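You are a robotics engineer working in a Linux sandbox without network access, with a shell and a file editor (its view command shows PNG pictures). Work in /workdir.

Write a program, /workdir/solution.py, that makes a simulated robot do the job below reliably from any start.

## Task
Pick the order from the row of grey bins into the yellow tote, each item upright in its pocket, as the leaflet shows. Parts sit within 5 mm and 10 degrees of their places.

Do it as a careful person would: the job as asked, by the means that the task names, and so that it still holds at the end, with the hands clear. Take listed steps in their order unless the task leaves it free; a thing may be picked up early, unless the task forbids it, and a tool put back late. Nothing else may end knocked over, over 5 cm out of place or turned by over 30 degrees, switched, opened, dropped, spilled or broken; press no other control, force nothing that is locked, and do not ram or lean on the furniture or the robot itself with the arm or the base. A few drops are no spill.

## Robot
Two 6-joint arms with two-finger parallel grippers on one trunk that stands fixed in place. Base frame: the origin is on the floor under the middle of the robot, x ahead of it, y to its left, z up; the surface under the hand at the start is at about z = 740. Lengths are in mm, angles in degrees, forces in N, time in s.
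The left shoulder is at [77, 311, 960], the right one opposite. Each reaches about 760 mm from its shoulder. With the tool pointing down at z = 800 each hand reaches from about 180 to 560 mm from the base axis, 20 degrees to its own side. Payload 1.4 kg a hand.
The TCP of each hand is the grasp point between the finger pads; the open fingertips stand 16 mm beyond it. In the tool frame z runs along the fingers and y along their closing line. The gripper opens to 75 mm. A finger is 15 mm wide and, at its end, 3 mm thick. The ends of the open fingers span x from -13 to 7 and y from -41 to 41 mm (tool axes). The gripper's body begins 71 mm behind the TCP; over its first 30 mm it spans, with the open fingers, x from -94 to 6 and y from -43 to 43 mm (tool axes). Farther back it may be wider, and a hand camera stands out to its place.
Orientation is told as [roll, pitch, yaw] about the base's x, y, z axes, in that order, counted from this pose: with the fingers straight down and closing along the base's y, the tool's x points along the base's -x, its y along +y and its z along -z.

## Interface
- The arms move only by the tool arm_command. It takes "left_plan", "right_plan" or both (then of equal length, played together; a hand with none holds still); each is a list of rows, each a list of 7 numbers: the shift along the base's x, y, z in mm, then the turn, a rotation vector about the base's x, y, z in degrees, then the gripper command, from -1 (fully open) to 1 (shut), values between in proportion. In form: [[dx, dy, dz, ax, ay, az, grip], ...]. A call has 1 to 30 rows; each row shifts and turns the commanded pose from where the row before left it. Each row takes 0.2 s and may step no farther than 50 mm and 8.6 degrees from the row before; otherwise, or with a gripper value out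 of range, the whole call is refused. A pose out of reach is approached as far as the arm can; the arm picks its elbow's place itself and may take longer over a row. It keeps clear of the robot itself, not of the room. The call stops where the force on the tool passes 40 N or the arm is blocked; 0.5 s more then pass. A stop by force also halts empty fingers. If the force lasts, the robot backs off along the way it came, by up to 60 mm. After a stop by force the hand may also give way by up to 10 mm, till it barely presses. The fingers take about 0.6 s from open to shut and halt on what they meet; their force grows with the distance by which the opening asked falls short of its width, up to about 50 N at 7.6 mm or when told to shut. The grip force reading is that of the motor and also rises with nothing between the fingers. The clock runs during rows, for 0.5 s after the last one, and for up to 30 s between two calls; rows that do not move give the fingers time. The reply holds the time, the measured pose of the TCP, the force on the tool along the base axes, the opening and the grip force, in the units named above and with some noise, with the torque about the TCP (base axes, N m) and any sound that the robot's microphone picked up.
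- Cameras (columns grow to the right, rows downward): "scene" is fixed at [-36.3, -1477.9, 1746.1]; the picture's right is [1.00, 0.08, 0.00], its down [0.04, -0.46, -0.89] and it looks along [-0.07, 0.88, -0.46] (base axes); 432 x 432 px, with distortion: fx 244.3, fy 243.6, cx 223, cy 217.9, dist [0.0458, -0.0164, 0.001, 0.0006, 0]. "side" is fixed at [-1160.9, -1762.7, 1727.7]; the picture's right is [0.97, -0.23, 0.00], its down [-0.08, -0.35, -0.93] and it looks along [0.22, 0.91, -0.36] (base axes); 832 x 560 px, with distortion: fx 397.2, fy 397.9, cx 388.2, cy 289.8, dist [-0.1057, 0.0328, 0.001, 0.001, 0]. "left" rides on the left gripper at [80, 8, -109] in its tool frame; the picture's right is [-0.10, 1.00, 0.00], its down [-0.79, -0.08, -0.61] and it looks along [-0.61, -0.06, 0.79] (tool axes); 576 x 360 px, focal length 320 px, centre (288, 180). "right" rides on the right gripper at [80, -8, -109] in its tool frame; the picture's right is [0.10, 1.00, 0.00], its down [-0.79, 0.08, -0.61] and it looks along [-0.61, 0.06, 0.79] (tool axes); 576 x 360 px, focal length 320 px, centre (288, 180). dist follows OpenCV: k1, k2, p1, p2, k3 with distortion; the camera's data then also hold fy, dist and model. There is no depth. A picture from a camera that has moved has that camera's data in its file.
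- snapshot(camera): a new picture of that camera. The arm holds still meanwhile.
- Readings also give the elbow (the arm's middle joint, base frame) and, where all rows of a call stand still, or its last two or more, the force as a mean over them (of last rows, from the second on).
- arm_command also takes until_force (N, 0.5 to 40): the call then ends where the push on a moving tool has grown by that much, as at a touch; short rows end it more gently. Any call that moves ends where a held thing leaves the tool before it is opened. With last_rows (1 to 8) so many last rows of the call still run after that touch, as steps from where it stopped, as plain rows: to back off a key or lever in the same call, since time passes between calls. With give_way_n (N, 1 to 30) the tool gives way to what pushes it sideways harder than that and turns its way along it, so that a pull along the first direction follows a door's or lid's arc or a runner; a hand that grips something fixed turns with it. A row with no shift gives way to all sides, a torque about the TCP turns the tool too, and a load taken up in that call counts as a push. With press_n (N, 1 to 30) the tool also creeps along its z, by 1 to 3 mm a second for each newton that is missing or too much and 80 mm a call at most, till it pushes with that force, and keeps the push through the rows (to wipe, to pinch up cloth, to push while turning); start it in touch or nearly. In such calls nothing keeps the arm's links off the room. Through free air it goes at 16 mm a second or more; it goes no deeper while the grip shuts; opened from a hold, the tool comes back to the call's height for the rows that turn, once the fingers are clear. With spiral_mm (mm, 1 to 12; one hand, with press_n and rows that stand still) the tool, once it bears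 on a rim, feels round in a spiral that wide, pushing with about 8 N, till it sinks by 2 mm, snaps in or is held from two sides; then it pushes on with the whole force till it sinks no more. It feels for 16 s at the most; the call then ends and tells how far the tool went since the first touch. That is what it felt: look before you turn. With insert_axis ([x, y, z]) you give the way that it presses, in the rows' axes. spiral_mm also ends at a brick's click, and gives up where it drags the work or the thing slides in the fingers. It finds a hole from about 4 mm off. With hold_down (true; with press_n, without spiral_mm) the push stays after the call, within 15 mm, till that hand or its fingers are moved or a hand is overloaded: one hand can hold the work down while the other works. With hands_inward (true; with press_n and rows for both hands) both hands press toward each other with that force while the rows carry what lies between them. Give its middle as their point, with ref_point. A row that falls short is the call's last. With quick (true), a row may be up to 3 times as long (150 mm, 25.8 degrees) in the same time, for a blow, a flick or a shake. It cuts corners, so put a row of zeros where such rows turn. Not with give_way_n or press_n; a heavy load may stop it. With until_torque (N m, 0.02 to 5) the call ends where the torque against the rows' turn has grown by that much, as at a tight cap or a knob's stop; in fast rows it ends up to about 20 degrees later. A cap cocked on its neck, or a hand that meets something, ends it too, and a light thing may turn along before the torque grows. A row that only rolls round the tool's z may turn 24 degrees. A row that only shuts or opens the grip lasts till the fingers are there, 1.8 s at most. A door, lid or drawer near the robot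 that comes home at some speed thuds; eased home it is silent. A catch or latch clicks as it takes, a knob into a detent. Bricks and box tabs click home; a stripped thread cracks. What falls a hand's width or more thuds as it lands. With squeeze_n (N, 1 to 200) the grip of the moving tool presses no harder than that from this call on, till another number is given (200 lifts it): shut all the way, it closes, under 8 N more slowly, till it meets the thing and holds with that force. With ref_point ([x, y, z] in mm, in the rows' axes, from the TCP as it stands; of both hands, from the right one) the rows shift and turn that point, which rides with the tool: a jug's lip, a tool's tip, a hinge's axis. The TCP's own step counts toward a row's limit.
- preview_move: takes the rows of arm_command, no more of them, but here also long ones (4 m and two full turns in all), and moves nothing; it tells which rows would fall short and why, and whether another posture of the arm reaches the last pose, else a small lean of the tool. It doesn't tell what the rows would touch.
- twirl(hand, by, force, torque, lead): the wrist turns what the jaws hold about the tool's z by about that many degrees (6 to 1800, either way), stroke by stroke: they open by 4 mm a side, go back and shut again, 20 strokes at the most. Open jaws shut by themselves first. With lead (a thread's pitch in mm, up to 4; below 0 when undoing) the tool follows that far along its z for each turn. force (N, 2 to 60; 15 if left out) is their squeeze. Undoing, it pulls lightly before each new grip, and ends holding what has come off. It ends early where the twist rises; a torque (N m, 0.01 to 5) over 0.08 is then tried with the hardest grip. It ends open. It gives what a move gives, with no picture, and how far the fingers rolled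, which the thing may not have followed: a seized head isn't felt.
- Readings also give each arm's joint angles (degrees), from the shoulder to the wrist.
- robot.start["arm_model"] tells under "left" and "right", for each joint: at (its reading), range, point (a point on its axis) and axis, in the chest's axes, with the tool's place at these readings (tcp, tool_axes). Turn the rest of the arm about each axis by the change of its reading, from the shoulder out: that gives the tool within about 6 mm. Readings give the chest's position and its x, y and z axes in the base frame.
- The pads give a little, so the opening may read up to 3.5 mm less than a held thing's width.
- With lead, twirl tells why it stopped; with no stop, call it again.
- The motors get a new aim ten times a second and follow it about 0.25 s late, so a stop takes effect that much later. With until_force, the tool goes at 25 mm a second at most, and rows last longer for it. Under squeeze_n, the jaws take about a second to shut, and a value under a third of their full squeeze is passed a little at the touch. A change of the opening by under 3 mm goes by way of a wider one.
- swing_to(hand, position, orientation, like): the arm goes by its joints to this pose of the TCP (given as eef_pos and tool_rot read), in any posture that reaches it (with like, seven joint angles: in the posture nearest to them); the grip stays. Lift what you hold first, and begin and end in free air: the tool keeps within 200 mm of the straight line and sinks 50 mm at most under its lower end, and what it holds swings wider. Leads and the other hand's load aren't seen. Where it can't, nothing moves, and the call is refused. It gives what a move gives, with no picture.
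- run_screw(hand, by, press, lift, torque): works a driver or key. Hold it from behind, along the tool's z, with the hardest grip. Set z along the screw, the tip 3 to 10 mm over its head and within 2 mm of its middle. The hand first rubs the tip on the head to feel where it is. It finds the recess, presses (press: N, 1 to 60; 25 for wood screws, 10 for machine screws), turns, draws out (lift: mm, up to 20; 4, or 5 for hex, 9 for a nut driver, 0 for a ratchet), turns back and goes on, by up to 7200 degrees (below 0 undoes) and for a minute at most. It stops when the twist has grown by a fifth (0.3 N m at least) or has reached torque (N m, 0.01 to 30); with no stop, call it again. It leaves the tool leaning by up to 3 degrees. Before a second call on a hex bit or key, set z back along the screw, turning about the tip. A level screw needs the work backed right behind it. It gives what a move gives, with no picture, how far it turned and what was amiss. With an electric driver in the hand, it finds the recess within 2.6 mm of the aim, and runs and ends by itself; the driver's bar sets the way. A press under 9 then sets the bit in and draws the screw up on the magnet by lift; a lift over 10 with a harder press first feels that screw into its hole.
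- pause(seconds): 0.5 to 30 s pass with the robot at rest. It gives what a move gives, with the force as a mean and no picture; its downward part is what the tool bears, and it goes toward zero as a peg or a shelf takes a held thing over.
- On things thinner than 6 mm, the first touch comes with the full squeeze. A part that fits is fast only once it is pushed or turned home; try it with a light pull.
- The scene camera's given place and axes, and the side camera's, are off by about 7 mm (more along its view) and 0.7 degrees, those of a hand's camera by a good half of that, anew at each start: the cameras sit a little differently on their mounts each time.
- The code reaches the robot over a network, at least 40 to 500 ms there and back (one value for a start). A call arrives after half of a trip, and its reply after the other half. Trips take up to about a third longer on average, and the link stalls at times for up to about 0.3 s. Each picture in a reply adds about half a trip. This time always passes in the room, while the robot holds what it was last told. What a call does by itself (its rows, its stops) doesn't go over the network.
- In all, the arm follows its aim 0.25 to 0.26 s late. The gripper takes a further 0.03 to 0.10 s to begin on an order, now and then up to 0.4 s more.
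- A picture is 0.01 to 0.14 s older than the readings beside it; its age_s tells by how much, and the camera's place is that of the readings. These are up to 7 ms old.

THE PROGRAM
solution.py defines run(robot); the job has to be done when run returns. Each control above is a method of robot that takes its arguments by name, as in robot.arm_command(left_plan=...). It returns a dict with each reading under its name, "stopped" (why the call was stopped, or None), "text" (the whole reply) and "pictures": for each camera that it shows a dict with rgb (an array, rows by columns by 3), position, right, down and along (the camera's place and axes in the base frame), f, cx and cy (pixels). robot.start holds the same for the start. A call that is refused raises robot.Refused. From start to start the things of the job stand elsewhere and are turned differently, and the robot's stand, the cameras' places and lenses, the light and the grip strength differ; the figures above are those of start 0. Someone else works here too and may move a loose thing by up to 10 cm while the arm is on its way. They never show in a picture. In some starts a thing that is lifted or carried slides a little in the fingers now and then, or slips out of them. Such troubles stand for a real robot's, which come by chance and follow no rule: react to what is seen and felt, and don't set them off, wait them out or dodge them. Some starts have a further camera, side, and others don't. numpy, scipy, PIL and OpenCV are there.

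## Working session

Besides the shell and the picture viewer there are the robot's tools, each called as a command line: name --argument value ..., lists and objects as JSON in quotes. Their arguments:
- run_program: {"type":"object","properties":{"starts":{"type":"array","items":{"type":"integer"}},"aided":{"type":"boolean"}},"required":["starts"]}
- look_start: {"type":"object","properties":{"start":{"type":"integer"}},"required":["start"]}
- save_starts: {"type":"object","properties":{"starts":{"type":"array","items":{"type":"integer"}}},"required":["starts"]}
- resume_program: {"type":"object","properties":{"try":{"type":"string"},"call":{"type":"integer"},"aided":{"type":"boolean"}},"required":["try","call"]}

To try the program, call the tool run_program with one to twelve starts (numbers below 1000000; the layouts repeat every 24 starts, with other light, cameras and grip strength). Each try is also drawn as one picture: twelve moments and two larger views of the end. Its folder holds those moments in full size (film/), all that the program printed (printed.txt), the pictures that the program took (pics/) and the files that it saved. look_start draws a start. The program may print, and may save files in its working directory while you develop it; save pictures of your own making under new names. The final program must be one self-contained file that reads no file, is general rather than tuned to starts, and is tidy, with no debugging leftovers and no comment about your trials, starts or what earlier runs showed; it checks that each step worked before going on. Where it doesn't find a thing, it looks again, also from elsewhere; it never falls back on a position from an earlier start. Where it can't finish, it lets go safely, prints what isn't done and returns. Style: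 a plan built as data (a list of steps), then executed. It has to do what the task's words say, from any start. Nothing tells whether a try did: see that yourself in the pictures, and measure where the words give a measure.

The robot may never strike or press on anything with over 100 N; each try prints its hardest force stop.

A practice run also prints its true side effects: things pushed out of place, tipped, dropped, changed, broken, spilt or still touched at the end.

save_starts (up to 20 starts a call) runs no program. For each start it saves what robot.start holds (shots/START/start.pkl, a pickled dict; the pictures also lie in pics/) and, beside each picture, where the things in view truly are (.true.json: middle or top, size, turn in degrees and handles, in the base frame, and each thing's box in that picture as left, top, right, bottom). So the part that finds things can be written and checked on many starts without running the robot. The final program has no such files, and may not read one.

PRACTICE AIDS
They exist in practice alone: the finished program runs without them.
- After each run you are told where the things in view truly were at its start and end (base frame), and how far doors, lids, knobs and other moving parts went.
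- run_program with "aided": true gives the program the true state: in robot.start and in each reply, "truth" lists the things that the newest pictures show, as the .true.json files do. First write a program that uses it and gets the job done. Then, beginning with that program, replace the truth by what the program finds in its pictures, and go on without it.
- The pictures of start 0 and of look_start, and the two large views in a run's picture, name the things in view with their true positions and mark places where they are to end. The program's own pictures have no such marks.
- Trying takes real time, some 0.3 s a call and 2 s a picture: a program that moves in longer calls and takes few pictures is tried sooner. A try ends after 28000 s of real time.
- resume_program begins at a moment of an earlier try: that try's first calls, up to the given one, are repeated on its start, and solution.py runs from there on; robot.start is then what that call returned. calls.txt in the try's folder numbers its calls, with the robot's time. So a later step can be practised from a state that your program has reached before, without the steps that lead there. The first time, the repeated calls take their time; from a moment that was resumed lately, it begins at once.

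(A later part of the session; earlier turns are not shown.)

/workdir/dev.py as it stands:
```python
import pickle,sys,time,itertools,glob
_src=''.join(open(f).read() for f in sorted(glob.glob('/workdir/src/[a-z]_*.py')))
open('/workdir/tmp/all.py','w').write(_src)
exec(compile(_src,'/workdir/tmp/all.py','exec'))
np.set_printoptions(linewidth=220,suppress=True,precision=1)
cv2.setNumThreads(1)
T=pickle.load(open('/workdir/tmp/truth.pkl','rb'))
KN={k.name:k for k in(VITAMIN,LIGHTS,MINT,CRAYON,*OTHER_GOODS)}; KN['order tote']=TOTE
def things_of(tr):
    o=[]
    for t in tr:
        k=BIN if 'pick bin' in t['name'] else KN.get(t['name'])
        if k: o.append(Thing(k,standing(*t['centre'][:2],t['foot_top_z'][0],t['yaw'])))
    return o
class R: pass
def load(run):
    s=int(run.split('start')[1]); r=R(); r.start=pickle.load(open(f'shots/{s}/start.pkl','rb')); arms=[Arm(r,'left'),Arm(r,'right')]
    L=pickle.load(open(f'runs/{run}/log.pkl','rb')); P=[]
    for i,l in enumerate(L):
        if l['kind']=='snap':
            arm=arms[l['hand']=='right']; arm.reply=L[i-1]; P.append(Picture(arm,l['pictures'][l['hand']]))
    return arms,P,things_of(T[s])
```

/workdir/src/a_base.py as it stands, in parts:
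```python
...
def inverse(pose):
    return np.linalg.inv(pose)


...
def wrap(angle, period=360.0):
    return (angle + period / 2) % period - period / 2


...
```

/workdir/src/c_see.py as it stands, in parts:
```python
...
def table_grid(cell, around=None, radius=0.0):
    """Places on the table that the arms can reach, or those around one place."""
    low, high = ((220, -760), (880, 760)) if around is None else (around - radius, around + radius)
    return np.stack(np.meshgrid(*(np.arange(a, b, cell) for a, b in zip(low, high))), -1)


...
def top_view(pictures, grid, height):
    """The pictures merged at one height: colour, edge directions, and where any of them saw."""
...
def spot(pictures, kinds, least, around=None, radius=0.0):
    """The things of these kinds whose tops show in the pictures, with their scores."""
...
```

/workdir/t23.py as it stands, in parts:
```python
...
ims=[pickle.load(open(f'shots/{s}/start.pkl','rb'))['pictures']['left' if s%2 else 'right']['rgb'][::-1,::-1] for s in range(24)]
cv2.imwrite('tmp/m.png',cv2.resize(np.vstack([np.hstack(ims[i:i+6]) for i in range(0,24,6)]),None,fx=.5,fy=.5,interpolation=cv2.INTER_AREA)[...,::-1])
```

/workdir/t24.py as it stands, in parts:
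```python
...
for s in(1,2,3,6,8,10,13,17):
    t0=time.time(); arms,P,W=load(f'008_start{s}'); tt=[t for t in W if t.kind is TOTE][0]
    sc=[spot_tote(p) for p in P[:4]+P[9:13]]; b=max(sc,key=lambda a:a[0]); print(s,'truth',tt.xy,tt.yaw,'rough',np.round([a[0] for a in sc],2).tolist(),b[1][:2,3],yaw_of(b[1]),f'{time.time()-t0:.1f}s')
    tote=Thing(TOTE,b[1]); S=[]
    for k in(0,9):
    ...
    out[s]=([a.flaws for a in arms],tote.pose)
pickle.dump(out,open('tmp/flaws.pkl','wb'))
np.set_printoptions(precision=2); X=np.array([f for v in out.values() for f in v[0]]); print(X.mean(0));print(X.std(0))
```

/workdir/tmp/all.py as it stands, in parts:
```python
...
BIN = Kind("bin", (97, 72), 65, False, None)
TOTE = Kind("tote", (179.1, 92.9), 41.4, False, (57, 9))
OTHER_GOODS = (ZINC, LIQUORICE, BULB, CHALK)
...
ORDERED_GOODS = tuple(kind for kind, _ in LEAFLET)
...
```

```bash
cd /workdir && cat > t25.py <<'E'
from dev import *
FL=pickle.load(open('tmp/flaws.pkl','rb'))
for s in(1,2,3,6,8,10,13,17):
    t0=time.time(); arms,P,W=load(f'008_start{s}'); tt=[t for t in W if t.kind is TOTE][0]
    for a,f in zip(arms,FL[s][0]): a.flaws=f
    G=FL[s][1]@inverse(tt.pose)
    for t in W: t.pose=G@t.pose
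    pics=P[:4]+P[9:13]
    F=spot(pics,[BIN],.2)+spot(pics,ORDERED_GOODS+OTHER_GOODS,.25); o=[]; fp=[]; used=[]
    for sc,t in F:
        m=[w for w in W if w.kind is t.kind and np.linalg.norm(w.xy-t.xy)<15]
        if m:
            k=t.kind; used+=m; o.append(f'{k.name[:3]}{sc:.2f}/{np.linalg.norm(m[0].xy-t.xy):.0f}'+('' if k.round else f'/{wrap(m[0].yaw-t.yaw,90 if k.half[0]==k.half[1] else 180):.0f}'))
        else: fp.append(f'{t.kind.name[:3]}{sc:.2f}{t.xy}')
    print(s,' '.join(o),f'{time.time()-t0:.1f}s\n     FALSE',fp,'MISSED',[(w.kind.name,w.xy) for w in W if w not in used and w.kind is not TOTE])
    if s==6:
        g=table_grid(2.); ims=[]
        for h in(828,805):
            c,e,seen=top_view(pics,g,h); ims+=[c.transpose(1,0,2)[::-1,::-1],np.repeat(np.hypot(e[...,0],e[...,1]).T[::-1,::-1,None]*255,3,2)]
        cv2.imwrite('tmp/m.png',np.vstack([np.hstack(ims[:2]),np.hstack(ims[2:])])[...,::-1])
E
python3 t25.py
```

```text
1 bin0.82/5/1 bin0.78/6/0 bin0.63/6/-1 bin0.59/2/0 vit0.93/5 zin0.92/6 vit0.86/6 bul0.81/3/2 vit0.79/12 fai0.77/4/-4 fai0.77/2/2 min0.69/1 cra0.66/3/3 cha0.66/3/3 min0.63/1 cra0.60/7/3 min0.47/14 liq0.46/7 7.6s
     FALSE ['bin0.60[622. 220.]', 'bin0.44[ 532. -710.]', 'bin0.43[622.  34.]', 'bin0.43[ 354. -566.]', 'bin0.39[ 382. -402.]', 'bin0.37[800. 218.]', 'bin0.33[ 512. -542.]', 'bin0.33[624. 756.]', 'bin0.30[560. 620.]', 'bin0.30[784.   4.]', 'bin0.30[ 220. -330.]', 'bin0.30[358. 682.]', 'bin0.29[220. 582.]', 'bin0.28[314.  14.]', 'bin0.28[ 696. -530.]', 'bin0.26[560. 378.]', 'bin0.26[220. 392.]', 'bin0.26[ 610. -138.]', 'bin0.26[ 372. -748.]', 'bin0.24[ 688. -376.]', 'bin0.24[820. 380.]', 'bin0.23[ 220. -508.]', 'bin0.22[222. 178.]', 'bin0.20[ 796. -256.]', 'liq0.62[ 420. -694.]', 'cha0.55[ 432. -738.]', 'cha0.48[754. 146.]', 'cha0.48[504.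 280.]', 'bul0.47[ 524. -678.]', 'cha0.47[504. 248.]', 'bul0.46[776. 256.]', 'cra0.46[742. 230.]', 'bul0.46[ 706. -174.]', 'bul0.44[306. 722.]', 'bul0.44[306. 664.]', 'bul0.43[438. 292.]', 'cha0.42[504. 200.]', 'cha0.42[506. 162.]', 'bul0.40[754. -34.]', 'bul0.40[ 362. -138.]', 'bul0.39[ 702. -130.]', 'liq0.38[546. 150.]', 'bul0.38[ 480. -624.]', 'bul0.38[420. 582.]', 'bul0.38[458. 508.]', 'cha0.38[ 396. -660.]', 'cra0.37[ 458. -712.]', 'bul0.37[630.  90.]', 'liq0.37[546. 278.]', 'bul0.36[ 602. -684.]', 'bul0.36[ 262. -436.]', 'cha0.36[ 724. -462.]', 'cha0.36[ 604. -474.]', 'liq0.36[548. 234.]', 'cha0.36[ 614. -616.]', 'bul0.35[378. 494.]', 'cha0.35[ 688. -460.]', 'cha0.34[742. 112.]', 'cha0.34[668. 244.]', 'bul0.34[348. 220.]', 'cha0.34[672. 188.]', 'bul0.34[404. 104.]', 'liq0.33[ 374. -702.]', 'liq0.33[622. 236.]', 'bul0.33[818. 308.]', 'bul0.33[396. -76.]', 'liq0.33[ 850. -154.]', 'cha0.33[ 480. -584.]', 'vit0.32[590. 442.]', 'cha0.32[ 440. -636.]', 'bul0.32[712. 182.]', 'bul0.32[712. -14.]', 'bul0.31[ 304. -442.]', 'bul0.30[710.  30.]', 'bul0.30[ 304. -502.]', 'bul0.30[256. 462.]', 'bul0.30[756.  14.]', 'bul0.30[ 458. -294.]', 'liq0.30[544.  40.]', 'bul0.29[646. 282.]', 'bul0.29[ 826. -218.]', 'cha0.29[ 470. -478.]', 'cra0.29[342. 446.]', 'cha0.29[ 292. -634.]', 'bul0.29[636. -48.]', 'bul0.29[630.  32.]', 'cha0.29[ 292. -598.]', 'bul0.29[700. 516.]', 'cha0.29[ 428. -478.]', 'cha0.28[ 406. -258.]', 'bul0.28[ 454. -198.]', 'cha0.28[ 554. -586.]', 'bul0.28[492.  98.]', 'bul0.28[ 732. -414.]', 'bul0.28[ 548. -626.]', 'cha0.28[522. -44.]', 'cra0.28[782.  48.]', 'liq0.28[396.  10.]', 'bul0.28[342. 362.]', 'bul0.27[ 744. -116.]', 'bul0.27[ 266. -362.]', 'cha0.27[534. 194.]', 'cha0.27[ 368. -476.]', 'bul0.27[260. 742.]', 'min0.27[ 568. -226.]', 'bul0.27[ 300. -742.]', 'bul0.27[668.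 706.]', 'bul0.27[712. 260.]', 'cra0.27[ 384. -174.]', 'bul0.26[672. 648.]', 'bul0.26[330. 288.]', 'bul0.26[398. 432.]', 'bul0.26[312. 420.]', 'bul0.26[ 652. -144.]', 'bul0.26[256. 412.]', 'cra0.26[412. 514.]', 'liq0.26[622. 176.]', 'cha0.26[636. -88.]', 'bul0.26[ 254. -740.]', 'bul0.26[564. 708.]', 'bul0.26[794. 102.]', 'bul0.25[ 874. -244.]'] MISSED []
2 bin0.81/6/-0 bin0.74/3/1 bin0.73/2/-1 bin0.64/4/-0 vit0.93/4 cha0.88/1/3 bul0.88/2/-4 vit0.87/5 zin0.82/6 cra0.82/4/-1 min0.81/4 fai0.80/4/-3 min0.79/4 cra0.78/1/0 vit0.77/11 min0.77/3 fai0.73/5/2 liq0.67/3 7.4s
     FALSE ['bin0.50[392. 604.]', 'bin0.49[ 374. -710.]', 'bin0.47[550. 602.]', 'bin0.45[592.  38.]', 'bin0.45[ 602. -174.]', 'bin0.45[392. 450.]', 'bin0.42[ 792. -186.]', 'bin0.40[ 528. -578.]', 'bin0.39[496. 746.]', 'bin0.37[840.  34.]', 'bin0.33[ 316. -572.]', 'bin0.32[788. 432.]', 'bin0.31[228. 670.]', 'bin0.31[786. 584.]', 'bin0.30[578. 200.]', 'bin0.28[536. 448.]', 'bin0.28[ 752. -608.]', 'bin0.27[ 742. -458.]', 'bin0.26[ 588. -444.]', 'bin0.26[248. 286.]', 'bin0.25[ 538. -740.]', 'bin0.24[ 222. -322.]', 'bin0.23[ 816. -334.]', 'bin0.22[230. 468.]', 'bin0.22[280.  62.]', 'bin0.22[768. 162.]', 'bin0.21[ 252. -170.]', 'bul0.56[ 744. -194.]', 'liq0.52[520.   0.]', 'cra0.52[506. 654.]', 'cra0.51[388. 736.]', 'liq0.51[596.  10.]', 'bul0.48[ 700. -248.]', 'liq0.46[594. -48.]', 'liq0.45[428. 726.]', 'bul0.45[838. 524.]', 'cra0.45[466. 660.]', 'bul0.44[ 824. -162.]', 'cha0.44[728.  72.]', 'bul0.43[ 300. -666.]', 'bul0.41[ 366. -474.]', 'cha0.41[652. -30.]', 'bul0.40[724. 138.]', 'cha0.39[480. -90.]', 'cha0.39[ 648. -140.]', 'bul0.39[ 458. -406.]', 'bul0.38[462. -28.]', 'bul0.38[ 300. -606.]', 'cra0.38[412. 676.]', 'cra0.38[ 346. -504.]', 'liq0.38[516. 104.]', 'cha0.36[ 556. -640.]', 'bul0.36[526. -76.]', 'bul0.36[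 468. -594.]', 'cha0.36[ 482. -192.]', 'bul0.35[ 460. -336.]', 'bul0.35[ 600. -136.]', 'vit0.35[ 800. -114.]', 'bul0.35[746. -66.]', 'bul0.34[266. 416.]', 'bul0.34[ 446. -106.]', 'bul0.34[ 520. -202.]', 'bul0.33[ 522. -138.]', 'liq0.33[514.  44.]', 'bul0.33[696. -50.]', 'vit0.33[512. 206.]', 'bul0.32[364. 138.]', 'cha0.32[ 648. -204.]', 'cra0.32[528. 682.]', 'cra0.32[ 410. -534.]', 'cra0.32[484. 684.]', 'cha0.31[ 408. -442.]', 'bul0.31[358. -80.]', 'bul0.31[ 456. -240.]', 'bul0.31[316. 506.]', 'bul0.31[840. 468.]', 'cra0.31[542. 718.]', 'bul0.31[ 600. -210.]', 'bul0.30[316. 566.]', 'liq0.30[594.  70.]', 'bul0.29[368.  82.]', 'cha0.29[ 496. -640.]', 'bul0.29[ 450. -522.]', 'liq0.29[442. 274.]', 'bul0.29[762.  22.]', 'liq0.28[ 516. -326.]', 'liq0.28[ 684. -188.]', 'bul0.28[270. 742.]', 'cha0.28[ 452. -638.]', 'bul0.27[ 572. -596.]', 'bul0.27[610. 546.]', 'bul0.27[ 300. -742.]', 'bul0.27[ 874. -506.]', 'bul0.27[722. 466.]', 'bul0.27[ 260. -492.]', 'bul0.26[ 830. -258.]', 'bul0.26[ 872. -256.]', 'bul0.26[ 254. -744.]', 'bul0.26[ 362. -174.]', 'bul0.26[356. 208.]', 'bul0.26[316. 740.]', 'bul0.26[ 658. -254.]', 'cha0.26[520. 160.]', 'bul0.25[424. 140.]', 'liq0.25[582. 738.]', 'bul0.25[374. -32.]', 'cra0.25[470. 716.]'] MISSED []
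3 bin0.82/3/-1 bin0.78/2/-1 bin0.75/1/-1 bin0.62/4/-1 zin0.93/2 cha0.89/3/0 vit0.89/1 fai0.86/1/1 bul0.82/0/4 cra0.78/3/-3 vit0.76/5 fai0.76/2/3 cra0.74/8/2 min0.74/1 min0.71/3 min0.63/9 liq0.50/4 vit0.41/6 7.8s
     FALSE ['bin0.60[774.  22.]', 'bin0.51[350. 654.]', 'bin0.50[ 504. -706.]', 'bin0.45[546. 272.]', 'bin0.44[546. 112.]', 'bin0.43[ 348. -694.]', 'bin0.40[ 350. -534.]', 'bin0.37[ 318. -374.]', 'bin0.34[754. 296.]', 'bin0.32[564. 622.]', 'bin0.32[ 776. -372.]', 'bin0.27[706. 150.]', 'bin0.27[220. 398.]', 'bin0.26[510. 758.]', 'bin0.25[522. 462.]', 'bin0.25[ 774. -138.]', 'bin0.25[234. 248.]', 'bin0.25[ 530. -128.]', 'bin0.22[ 622. -568.]', 'bin0.21[ 230. -174.]', 'bin0.20[228. -26.]', 'liq0.54[ 388. -692.]', 'cra0.52[702. 300.]', 'bul0.50[ 272. -308.]', 'cha0.48[446. 308.]', 'bul0.48[708. 100.]', 'fai0.48[754. -36.]', 'bul0.47[ 492. -674.]', 'bul0.45[402. 544.]', 'cha0.45[ 406. -738.]', 'cha0.45[ 264. -362.]', 'bul0.44[276. 670.]', 'bul0.43[276. 730.]', 'cha0.43[444. 268.]', 'bul0.43[ 276. -440.]', 'bul0.42[728. 332.]', 'cha0.41[ 628. -490.]', 'cha0.39[706. 212.]', 'cha0.39[ 692. -506.]', 'bul0.39[ 276. -500.]', 'bul0.38[ 596. -682.]', 'bul0.38[482.  54.]', 'cha0.38[614. 236.]', 'bul0.38[ 454. -620.]', 'cha0.38[616. 298.]', 'cha0.38[ 662. -526.]', 'cra0.37[690. -66.]', 'liq0.37[692. -14.]', 'liq0.37[480. 168.]', 'cha0.36[ 266. -738.]', 'cha0.36[444. 236.]', 'bul0.36[420. 172.]', 'bul0.35[310. 380.]', 'bul0.35[ 534. -676.]', 'bul0.35[748. 204.]', 'bul0.35[386. 504.]', 'vit0.34[518. 414.]', 'bul0.34[492. 308.]', 'bul0.34[274. 290.]', 'cha0.34[ 322. -740.]', 'bul0.33[ 448. -730.]', 'liq0.33[560. 292.]', 'bul0.33[564.  40.]', 'bul0.33[708. 144.]', 'liq0.33[300. 332.]', 'bul0.33[ 424. -190.]', 'bul0.33[792.  78.]', 'cha0.33[ 368. -654.]', 'bul0.33[ 728. -210.]', 'bul0.32[706.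  28.]', 'bul0.32[482. -14.]', 'bul0.32[662.  94.]', 'bul0.32[324. 254.]', 'bul0.31[ 598. -744.]', 'bul0.31[416. 124.]', 'cha0.31[614. -10.]', 'cha0.31[694. 178.]', 'bul0.31[ 332. -216.]', 'bul0.30[780.   8.]', 'liq0.30[332. -62.]', 'bul0.30[560. 106.]', 'cha0.29[ 336. -664.]', 'liq0.29[558. 194.]', 'bul0.29[564. -14.]', 'cha0.29[ 452. -580.]', 'cha0.29[ 266. -544.]', 'cha0.29[ 266. -612.]', 'liq0.29[270. 240.]', 'cha0.29[ 266. -660.]', 'cha0.29[ 266. -576.]', 'cha0.29[ 266. -702.]', 'bul0.28[ 422. -282.]', 'bul0.28[276. 536.]', 'bul0.28[230. 348.]', 'bul0.28[656. -44.]', 'bul0.28[272. 430.]', 'liq0.28[482. 224.]', 'cha0.28[460. 346.]', 'bul0.28[432. -50.]', 'bul0.28[ 506. -622.]', 'cha0.27[ 630. -518.]', 'liq0.27[ 270. -252.]', 'bul0.27[578. 710.]', 'bul0.27[ 230. -696.]', 'bul0.26[332.  44.]', 'cha0.26[550. 352.]', 'bul0.26[ 272. -176.]', 'cha0.26[616.  58.]', 'bul0.26[230. 218.]', 'liq0.26[ 484. -756.]', 'bul0.26[316. 424.]', 'bul0.26[ 228. -190.]', 'bul0.26[ 834. -252.]', 'cha0.26[ 584. -610.]', 'bul0.26[404. 406.]', 'bul0.26[480. 710.]', 'liq0.26[384. -50.]', 'bul0.26[232. 740.]', 'liq0.26[328. 490.]', 'bul0.26[ 228. -274.]', 'cha0.25[614. 204.]', 'bul0.25[ 338. -122.]', 'bul0.25[ 230. -622.]', 'bul0.25[ 450. -672.]'] MISSED []
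6 bin0.76/6/1 bin0.73/3/1 bin0.71/3/0 bin0.62/4/0 vit0.87/4 cha0.86/5/2 vit0.82/4 bul0.79/2/-1 zin0.79/5 min0.78/4 fai0.77/2/-1 cra0.76/4/-1 min0.75/12 fai0.74/7/4 vit0.73/5 cra0.72/13/-2 liq0.69/3 min0.61/9 8.0s
     FALSE ['bin0.56[ 386. -696.]', 'bin0.54[ 604. -114.]', 'bin0.51[500. 620.]', 'bin0.50[ 818. -240.]', 'bin0.50[374. 464.]', 'bin0.50[616.  64.]', 'bin0.42[ 470. -556.]', 'bin0.39[782. 458.]', 'bin0.37[ 582. -302.]', 'bin0.34[760. -14.]', 'bin0.33[560. 260.]', 'bin0.29[346. 626.]', 'bin0.28[550. 442.]', 'bin0.27[ 222. -672.]', 'bin0.27[714. 594.]', 'bin0.24[806. 182.]', 'bin0.23[ 224. -518.]', 'bin0.22[ 226. -310.]', 'bin0.22[252. 330.]', 'bin0.21[264. 120.]', 'bul0.72[ 630. -132.]', 'liq0.65[618. -80.]', 'liq0.61[618.  36.]', 'fai0.59[ 778. -288.]', 'cha0.58[716. -38.]', 'cra0.56[ 710. -298.]', 'liq0.55[544. -22.]', 'liq0.54[616.  94.]', 'liq0.54[546. -80.]', 'liq0.54[618. -22.]', 'bul0.53[ 630. -188.]', 'cra0.52[488. 670.]', 'cra0.51[364. 736.]', 'cha0.49[502.   2.]', 'bul0.49[ 678. -264.]', 'cha0.49[502. -28.]', 'cra0.48[742. -50.]', 'cha0.48[502. -64.]', 'cha0.46[500. 134.]', 'cha0.45[500.  32.]', 'cha0.44[ 312. -640.]', 'bul0.43[ 310. -594.]', 'liq0.43[544.  36.]', 'bul0.43[770. -26.]', 'cha0.42[498.  84.]', 'bul0.40[826. 494.]', 'cha0.40[728.  -6.]', 'cha0.40[ 502. -176.]', 'bul0.39[ 456. -314.]', 'bul0.38[ 362. -450.]', 'cha0.38[ 498. -620.]', 'cra0.37[508. 700.]', 'bul0.37[550. 128.]', 'cra0.37[416. 686.]', 'bul0.36[ 372. -498.]', 'bul0.36[460. -30.]', 'bul0.35[448. 370.]', 'bul0.34[864. 112.]', 'cra0.34[388. 696.]', 'bul0.33[ 458. -574.]', 'cha0.33[ 618. -230.]', 'cha0.33[502. -96.]', 'bul0.33[ 870. -298.]', 'bul0.33[550.  84.]', 'bul0.32[364. 224.]', 'liq0.32[404. 740.]', 'cha0.32[ 402. -422.]', 'liq0.32[ 572. -756.]', 'bul0.31[822. 118.]', 'cha0.31[624.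 180.]', 'cha0.31[670.  24.]', 'bul0.31[370.  10.]', 'bul0.31[ 548. -176.]', 'cha0.30[ 494. -124.]', 'bul0.30[372. -98.]', 'liq0.30[462. 134.]', 'bul0.30[296. 516.]', 'cra0.30[474. 700.]', 'cha0.29[ 454. -620.]', 'min0.29[ 620. -346.]', 'cha0.29[ 502. -204.]', 'cha0.29[ 414. -620.]', 'bul0.29[454. 230.]', 'bul0.28[ 364. -324.]', 'cra0.28[522. 726.]', 'bul0.28[302. 278.]', 'bul0.28[304. 176.]', 'bul0.28[ 632. -274.]', 'bul0.28[560. 564.]', 'bul0.27[252. 452.]', 'bul0.27[362. 296.]', 'bul0.27[ 548. -124.]', 'liq0.27[ 566. -356.]', 'bul0.27[ 264. -742.]', 'cha0.27[ 300. -674.]', 'bul0.27[368. -32.]', 'bul0.27[246. 740.]', 'bul0.27[ 266. -424.]', 'bul0.27[ 354. -242.]', 'bul0.27[756.  28.]', 'bul0.27[372.  88.]', 'bul0.27[ 808. -152.]', 'bul0.26[ 312. -742.]', 'cra0.26[860.  16.]', 'bul0.26[462.  56.]', 'bul0.26[656.  58.]', 'bul0.26[296. 576.]', 'bul0.26[292. 742.]', 'bul0.26[ 416. -500.]', 'liq0.25[796. -86.]', 'bul0.25[498. 314.]', 'bul0.25[764. 432.]'] MISSED []
8 bin0.78/3/0 bin0.77/1/1 bin0.75/2/-2 bin0.63/2/-1 vit0.92/2 zin0.91/1 cha0.86/1/-1 vit0.84/2 fai0.84/1/0 bul0.82/2/4 fai0.79/1/1 cra0.79/2/-2 min0.79/2 min0.79/3 vit0.78/7 cra0.77/8/-1 min0.75/1 liq0.50/2 8.0s
     FALSE ['bin0.59[656. 112.]', 'bin0.52[410. 696.]', 'bin0.48[ 552. -622.]', 'bin0.47[420. 544.]', 'bin0.46[664. -66.]', 'bin0.46[ 422. -486.]', 'bin0.43[ 396. -644.]', 'bin0.36[566. 680.]', 'bin0.34[822. 140.]', 'bin0.33[ 308. -322.]', 'bin0.31[ 830. -166.]', 'bin0.30[ 618. -348.]', 'bin0.30[650. 274.]', 'bin0.30[256. 320.]', 'bin0.27[300. -42.]', 'bin0.27[256. 168.]', 'bin0.25[256. 502.]', 'bin0.25[614. 518.]', 'bin0.25[256. 668.]', 'bin0.24[ 258. -584.]', 'bin0.23[ 614. -758.]', 'bin0.23[ 834. -330.]', 'bin0.20[ 810. -592.]', 'bin0.20[832. -10.]', 'cha0.50[ 444. -376.]', 'cra0.49[802.  56.]', 'liq0.47[662.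 -32.]', 'liq0.47[586. -42.]', 'cha0.46[538. 168.]', 'cha0.45[708.  40.]', 'bul0.43[340. 652.]', 'cha0.43[ 436. -734.]', 'bul0.43[504. 150.]', 'cha0.43[724. -46.]', 'cha0.43[540.  68.]', 'liq0.42[576. 108.]', 'cha0.42[704. 136.]', 'cha0.42[ 556. -138.]', 'bul0.42[678.  18.]', 'cha0.41[702. 172.]', 'bul0.40[ 484. -326.]', 'cra0.40[ 774. -180.]', 'cha0.40[536. 116.]', 'bul0.40[ 680. -126.]', 'bul0.39[ 524. -702.]', 'bul0.39[836. 116.]', 'liq0.39[584.  50.]', 'bul0.38[748. 176.]', 'bul0.37[582. 168.]', 'bul0.36[824. 162.]', 'cha0.36[ 592. -552.]', 'liq0.35[660.  84.]', 'bul0.35[802. -50.]', 'cra0.35[776. -86.]', 'cra0.34[ 542. -290.]', 'cha0.34[548. -84.]', 'bul0.34[ 386. -150.]', 'liq0.34[386.  30.]', 'bul0.34[ 730. -238.]', 'bul0.33[866.  34.]', 'bul0.33[ 602. -138.]', 'bul0.33[760. -52.]', 'cha0.33[ 580. -662.]', 'bul0.33[486. 396.]', 'bul0.33[678. -82.]', 'bul0.33[738. 222.]', 'bul0.33[340. 592.]', 'bul0.32[596.   8.]', 'liq0.32[378. -54.]', 'bul0.32[422. 212.]', 'bul0.31[398. 320.]', 'bul0.31[ 488. -262.]', 'liq0.31[ 726. -184.]', 'bul0.31[492. 326.]', 'bul0.31[ 342. -520.]', 'liq0.30[644. 174.]', 'cha0.30[558. 228.]', 'bul0.30[ 350. -564.]', 'cha0.30[ 394. -552.]', 'cha0.30[546.  32.]', 'cha0.29[ 444. -552.]', 'liq0.29[826.  18.]', 'cha0.29[ 496. -552.]', 'cha0.29[ 524. -660.]', 'cha0.29[ 538. -552.]', 'liq0.29[ 850. -484.]', 'vit0.28[574. 336.]', 'bul0.28[ 398. -252.]', 'bul0.28[ 588. -730.]', 'cha0.28[ 484. -698.]', 'bul0.28[614. 636.]', 'liq0.27[ 860. -128.]', 'cha0.27[ 404. -744.]', 'bul0.27[618. 576.]', 'cha0.27[712. -70.]', 'bul0.27[ 396. -332.]', 'bul0.27[ 342. -742.]', 'liq0.27[472.  40.]', 'cra0.27[366. 154.]', 'bul0.27[340. 740.]', 'bul0.26[346. 244.]', 'bul0.26[ 610. -506.]', 'cha0.26[548. -38.]', 'bul0.26[342. 202.]', 'bul0.26[ 796. -490.]', 'bul0.26[452.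 156.]', 'bul0.26[290. 740.]', 'bul0.26[400. 384.]', 'bul0.25[ 344. -376.]', 'bul0.25[ 292. -742.]'] MISSED []
10 bin0.83/2/0 bin0.78/4/0 bin0.74/3/0 bin0.70/2/0 cha0.89/2/-3 bul0.86/2/2 vit0.86/2 zin0.85/4 fai0.84/2/0 cra0.81/2/-1 fai0.78/2/2 vit0.78/8 min0.76/7 cra0.74/3/-3 min0.73/3 liq0.66/1 vit0.65/10 min0.45/6 8.0s
     FALSE ['bin0.54[ 350. -508.]', 'bin0.51[570. 108.]', 'bin0.50[ 322. -684.]', 'bin0.48[352. 652.]', 'bin0.48[566. -94.]', 'bin0.47[ 512. -662.]', 'bin0.46[790.  38.]', 'bin0.40[752. 214.]', 'bin0.39[ 756. -134.]', 'bin0.35[328. 488.]', 'bin0.35[574. 652.]', 'bin0.31[582. 498.]', 'bin0.29[ 520. -510.]', 'bin0.24[ 532. -260.]', 'bin0.24[560. 292.]', 'bin0.23[832. 342.]', 'bin0.22[ 756. -284.]', 'bin0.22[ 758. -538.]', 'bin0.21[ 254. -146.]', 'bin0.20[ 220. -288.]', 'bin0.20[236. 294.]', 'cra0.59[698. 176.]', 'bul0.53[508. 104.]', 'cra0.50[462. 720.]', 'cra0.46[372. 748.]', 'bul0.46[750. 116.]', 'bul0.44[278. 612.]', 'bul0.44[506. 162.]', 'cha0.44[ 266. -616.]', 'cha0.44[454. 168.]', 'bul0.44[422.  20.]', 'cha0.43[462. -34.]', 'cha0.42[462. -74.]', 'cha0.42[706. 118.]', 'bul0.41[ 276. -556.]', 'cha0.41[ 466. -136.]', 'cra0.41[694. -52.]', 'bul0.41[278. 552.]', 'bul0.40[ 838. -190.]', 'cha0.40[ 462. -110.]', 'cha0.40[464.  20.]', 'cha0.39[456. 126.]', 'bul0.38[346. -56.]', 'cha0.37[ 554. -590.]', 'fai0.37[758. -90.]', 'cha0.37[ 376. -388.]', 'cha0.37[456.  86.]', 'bul0.37[276. 398.]', 'bul0.37[838. 268.]', 'cra0.37[414. 722.]', 'liq0.36[504. -50.]', 'cha0.36[462.  56.]', 'cra0.36[720.   8.]', 'bul0.36[282. 304.]', 'cha0.36[ 264. -738.]', 'bul0.35[726. 232.]', 'bul0.35[ 662. -148.]', 'cra0.35[384. 722.]', 'liq0.34[500.  48.]', 'bul0.34[ 508. -134.]', 'bul0.34[668. 214.]', 'liq0.34[572.  -4.]', 'cha0.34[ 702. -448.]', 'bul0.33[510.  -2.]', 'bul0.33[ 846. -144.]',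 'bul0.31[328. 302.]', 'bul0.31[ 314. -276.]', 'bul0.31[332. 120.]', 'bul0.30[ 274. -322.]', 'liq0.30[572.  52.]', 'bul0.30[420. 108.]', 'bul0.30[ 316. -416.]', 'cha0.30[600. 226.]', 'bul0.30[454. 398.]', 'cha0.29[498. 196.]', 'bul0.29[ 540. -740.]', 'cha0.29[ 266. -678.]', 'liq0.29[418. 190.]', 'cra0.29[406. 750.]', 'cha0.29[ 266. -706.]', 'cha0.29[ 522. -590.]', 'liq0.29[392. -60.]', 'bul0.29[326. 188.]', 'cra0.29[470. 748.]', 'cha0.29[ 408. -588.]', 'bul0.29[ 602. -132.]', 'cha0.29[572. 234.]', 'bul0.29[792. -62.]', 'cha0.28[ 444. -588.]', 'cha0.28[ 470. -590.]', 'bul0.28[ 796. -136.]', 'bul0.28[ 404. -342.]', 'liq0.28[ 572. -220.]', 'liq0.28[652. -54.]', 'bul0.28[ 340. -206.]', 'bul0.27[314. 240.]', 'bul0.27[624. 594.]', 'bul0.27[278. 740.]', 'bul0.27[232. 656.]', 'bul0.27[630. 536.]', 'bul0.27[234. 742.]', 'bul0.26[596. 174.]', 'bul0.26[ 840. -292.]', 'bul0.26[232. 548.]', 'bul0.26[350. 364.]', 'cha0.26[ 532. -698.]', 'bul0.26[ 794. -306.]', 'bul0.26[830. 226.]', 'bul0.26[ 572. -546.]', 'cha0.26[ 368. -588.]', 'bul0.26[226. 382.]', 'bul0.25[ 798. -526.]', 'bul0.25[ 278. -164.]', 'bul0.25[ 630. -226.]', 'bul0.25[ 842. -504.]', 'bul0.25[ 402. -742.]', 'bul0.25[ 230. -742.]', 'bul0.25[680.  22.]'] MISSED []
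13 bin0.85/7/-1 bin0.81/3/0 bin0.76/4/0 bin0.69/3/-2 zin0.89/6 bul0.89/4/1 vit0.88/7 cra0.84/3/1 cha0.83/2/-3 fai0.83/5/1 fai0.81/4/-2 vit0.81/12 min0.80/2 cra0.79/1/-3 min0.78/3 min0.78/2 vit0.76/10 liq0.54/2 8.3s
     FALSE ['bin0.58[340. 650.]', 'bin0.50[ 510. -704.]', 'bin0.46[ 352. -694.]', 'bin0.46[756. -56.]', 'bin0.45[562.  62.]', 'bin0.45[ 348. -396.]', 'bin0.44[ 560. -114.]', 'bin0.40[772. 496.]', 'bin0.37[ 780. -364.]', 'bin0.36[ 352. -548.]', 'bin0.30[738. 658.]', 'bin0.30[ 750. -216.]', 'bin0.30[784. 212.]', 'bin0.29[538. 624.]', 'bin0.29[540. 268.]', 'bin0.28[ 540. -542.]', 'bin0.28[528. 430.]', 'bin0.26[ 552. -276.]', 'bin0.24[ 758. -544.]', 'bin0.23[252. 284.]', 'bin0.22[ 240. -258.]', 'liq0.54[ 394. -690.]', 'fai0.50[ 740. -118.]', 'liq0.46[494.  24.]', 'cha0.46[ 452. -178.]', 'bul0.46[ 498. -674.]', 'cha0.45[454. -20.]', 'cha0.44[ 412. -736.]', 'cra0.43[684.  80.]', 'bul0.43[268. 664.]', 'bul0.43[266. 722.]', 'bul0.43[380. 546.]', 'cha0.43[454.  28.]', 'bul0.42[428. 236.]', 'bul0.42[ 274. -302.]', 'cra0.42[672. 208.]', 'cha0.41[ 266. -354.]', 'bul0.40[ 796. -432.]', 'bul0.40[ 278. -498.]', 'bul0.40[500. 126.]', 'cha0.39[ 452. -146.]', 'bul0.39[ 458. -618.]', 'bul0.39[ 602. -678.]', 'cha0.39[454. 132.]', 'bul0.39[ 276. -440.]', 'cha0.38[ 372. -652.]', 'bul0.38[502.  74.]', 'liq0.38[ 488. -112.]', 'liq0.37[678. -68.]', 'cha0.37[454. -72.]', 'bul0.37[ 272. -230.]', 'cra0.36[688.  -6.]', 'cha0.36[ 272. -738.]', 'liq0.35[298. 100.]', 'cra0.35[ 670. -116.]', 'bul0.35[328. 184.]', 'bul0.35[268. 244.]', 'cha0.34[ 328. -742.]', 'vit0.34[740. -40.]', 'cha0.33[680. 146.]', 'bul0.33[500. -22.]', 'bul0.33[ 418. -194.]', 'bul0.33[ 456. -730.]', 'cha0.32[ 792. -496.]', 'bul0.32[716. 234.]', 'bul0.31[222. 348.]', 'cha0.31[ 390. -240.]', 'liq0.31[302. -78.]', 'liq0.31[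 324. -208.]', 'bul0.31[312. 490.]', 'liq0.30[ 490. -168.]', 'bul0.30[412. 152.]', 'bul0.30[ 328. -126.]', 'bul0.30[ 604. -744.]', 'cha0.30[ 458. -578.]', 'cha0.30[ 270. -630.]', 'bul0.30[722. 134.]', 'cha0.29[ 270. -582.]', 'bul0.29[308. 416.]', 'bul0.29[ 784. -170.]', 'cra0.29[ 360. -368.]', 'cha0.29[ 632. -712.]', 'bul0.29[784. 588.]', 'bul0.29[ 340. -680.]', 'liq0.29[396. -78.]', 'cha0.29[ 270. -672.]', 'bul0.29[ 332. -274.]', 'bul0.28[ 418. -132.]', 'bul0.28[ 228. -314.]', 'bul0.28[ 228. -144.]', 'liq0.28[748.  86.]', 'cha0.27[ 266. -394.]', 'cha0.27[ 588. -606.]', 'bul0.27[ 838. -252.]', 'cha0.27[ 414. -650.]', 'bul0.27[308.   8.]', 'bul0.27[372. 504.]', 'bul0.27[ 232. -514.]', 'vit0.26[498. 314.]', 'bul0.26[624. 714.]', 'vit0.26[362. 410.]', 'bul0.26[ 454. -670.]', 'bul0.26[ 538. -706.]', 'vit0.26[498. 414.]', 'bul0.26[222. 740.]', 'bul0.26[ 228. -202.]', 'bul0.26[222. 650.]', 'bul0.26[ 228. -256.]', 'bul0.25[ 544. -630.]', 'bul0.25[ 840. -424.]', 'bul0.25[266. 414.]', 'cha0.25[ 778. -468.]', 'cha0.25[ 532. -578.]', 'bul0.25[542. 128.]', 'bul0.25[650.  14.]'] MISSED []
17 bin0.74/5/1 bin0.70/3/0 bin0.70/4/1 bin0.55/5/-3 cha0.84/2/1 cra0.80/7/3 vit0.77/4 cra0.74/3/-3 min0.71/3 min0.70/2 fai0.64/5/0 zin0.63/5 min0.62/13 vit0.59/9 liq0.57/1 vit0.57/6 bul0.57/4/2 fai0.50/12/-4 8.4s
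     FALSE ['bin0.57[424. 512.]', 'bin0.53[ 666. -106.]', 'bin0.51[ 398. -686.]', 'bin0.50[670.  62.]', 'bin0.47[552. 650.]', 'bin0.46[396. 674.]', 'bin0.45[ 426. -508.]', 'bin0.31[ 632. -314.]', 'bin0.30[ 308. -122.]', 'bin0.30[ 840. -154.]', 'bin0.29[ 572. -510.]', 'bin0.29[260. 322.]', 'bin0.29[796. 168.]', 'bin0.28[592. 474.]', 'bin0.28[252. 676.]', 'bin0.27[ 298. -352.]', 'bin0.26[262. 486.]', 'bin0.25[ 552. -688.]', 'bin0.25[632. 224.]', 'bin0.24[842.   2.]', 'bin0.23[ 260. -638.]', 'bin0.23[ 262. -494.]', 'bin0.22[328. 160.]', 'liq0.62[664.  32.]', 'bul0.61[ 670. -170.]', 'bul0.55[676. -34.]', 'cra0.55[532. 698.]', 'cra0.50[772.  56.]', 'cha0.46[ 478. -380.]', 'liq0.46[590. -28.]', 'liq0.45[592.  32.]', 'liq0.45[662.  90.]', 'cha0.45[716.  48.]', 'bul0.44[708. 180.]', 'cha0.43[544. -72.]', 'cha0.43[544.  28.]', 'cra0.43[440. 748.]', 'cha0.42[ 546. -178.]', 'cha0.42[544. -42.]', 'cra0.41[454. 720.]', 'bul0.40[ 860. -148.]', 'cra0.40[410. 736.]', 'bul0.40[720. 222.]', 'bul0.39[500. 188.]', 'cha0.39[ 710. -182.]', 'bul0.39[ 492. -264.]', 'bul0.38[ 412. -408.]', 'cha0.38[716. -66.]', 'cra0.38[ 524. -474.]', 'cha0.37[ 568. -590.]', 'cha0.37[ 544. -102.]', 'liq0.36[590. -86.]', 'cha0.35[ 546. -128.]', 'cha0.35[ 448. -364.]', 'bul0.35[ 392. -206.]', 'bul0.35[480. -26.]', 'cra0.34[766. -98.]', 'cha0.34[546. 132.]', 'bul0.34[344. 546.]', 'bul0.33[ 672. -226.]', 'bul0.33[438. 348.]', 'cha0.33[730. -36.]', 'liq0.33[590. 148.]', 'cha0.32[650. 188.]', 'bul0.32[780. -48.]', 'bul0.32[ 344. -618.]', 'liq0.32[592.  90.]', 'bul0.31[482. 344.]', 'cha0.31[ 556. -698.]', 'bul0.31[344. 606.]', 'bul0.31[ 594. -180.]', 'cra0.31[568. 728.]', 'bul0.31[348. -62.]', 'bul0.30[484. 420.]', 'bul0.30[ 344. -560.]', 'bul0.30[860. -60.]', 'cha0.29[ 412. -590.]', 'cha0.28[ 522. -698.]', 'cha0.28[ 462.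 -590.]', 'liq0.28[ 480. -444.]', 'liq0.28[ 844. -102.]', 'cha0.28[ 538. -590.]', 'liq0.28[ 548. -540.]', 'liq0.28[ 480. -206.]', 'cha0.27[548.  62.]', 'liq0.27[ 614. -246.]', 'bul0.27[408. 194.]', 'min0.27[ 674. -284.]', 'cha0.27[700. 134.]', 'bul0.27[348. 420.]', 'bul0.27[810.  74.]', 'bul0.27[614. 592.]', 'bul0.26[ 706. -318.]', 'bul0.26[292. 740.]', 'bul0.26[506.  16.]', 'bul0.26[ 344. -742.]', 'bul0.26[ 400. -264.]', 'bul0.26[648. 466.]', 'cha0.26[ 546. -210.]', 'bul0.25[342. 740.]', 'bul0.25[ 562. -742.]', 'bul0.25[502. 110.]'] MISSED [][ WARN:0@31.668] global loadsave.cpp:1063 imwrite_ Unsupported depth image for selected encoder is fallbacked to CV_8U.
```

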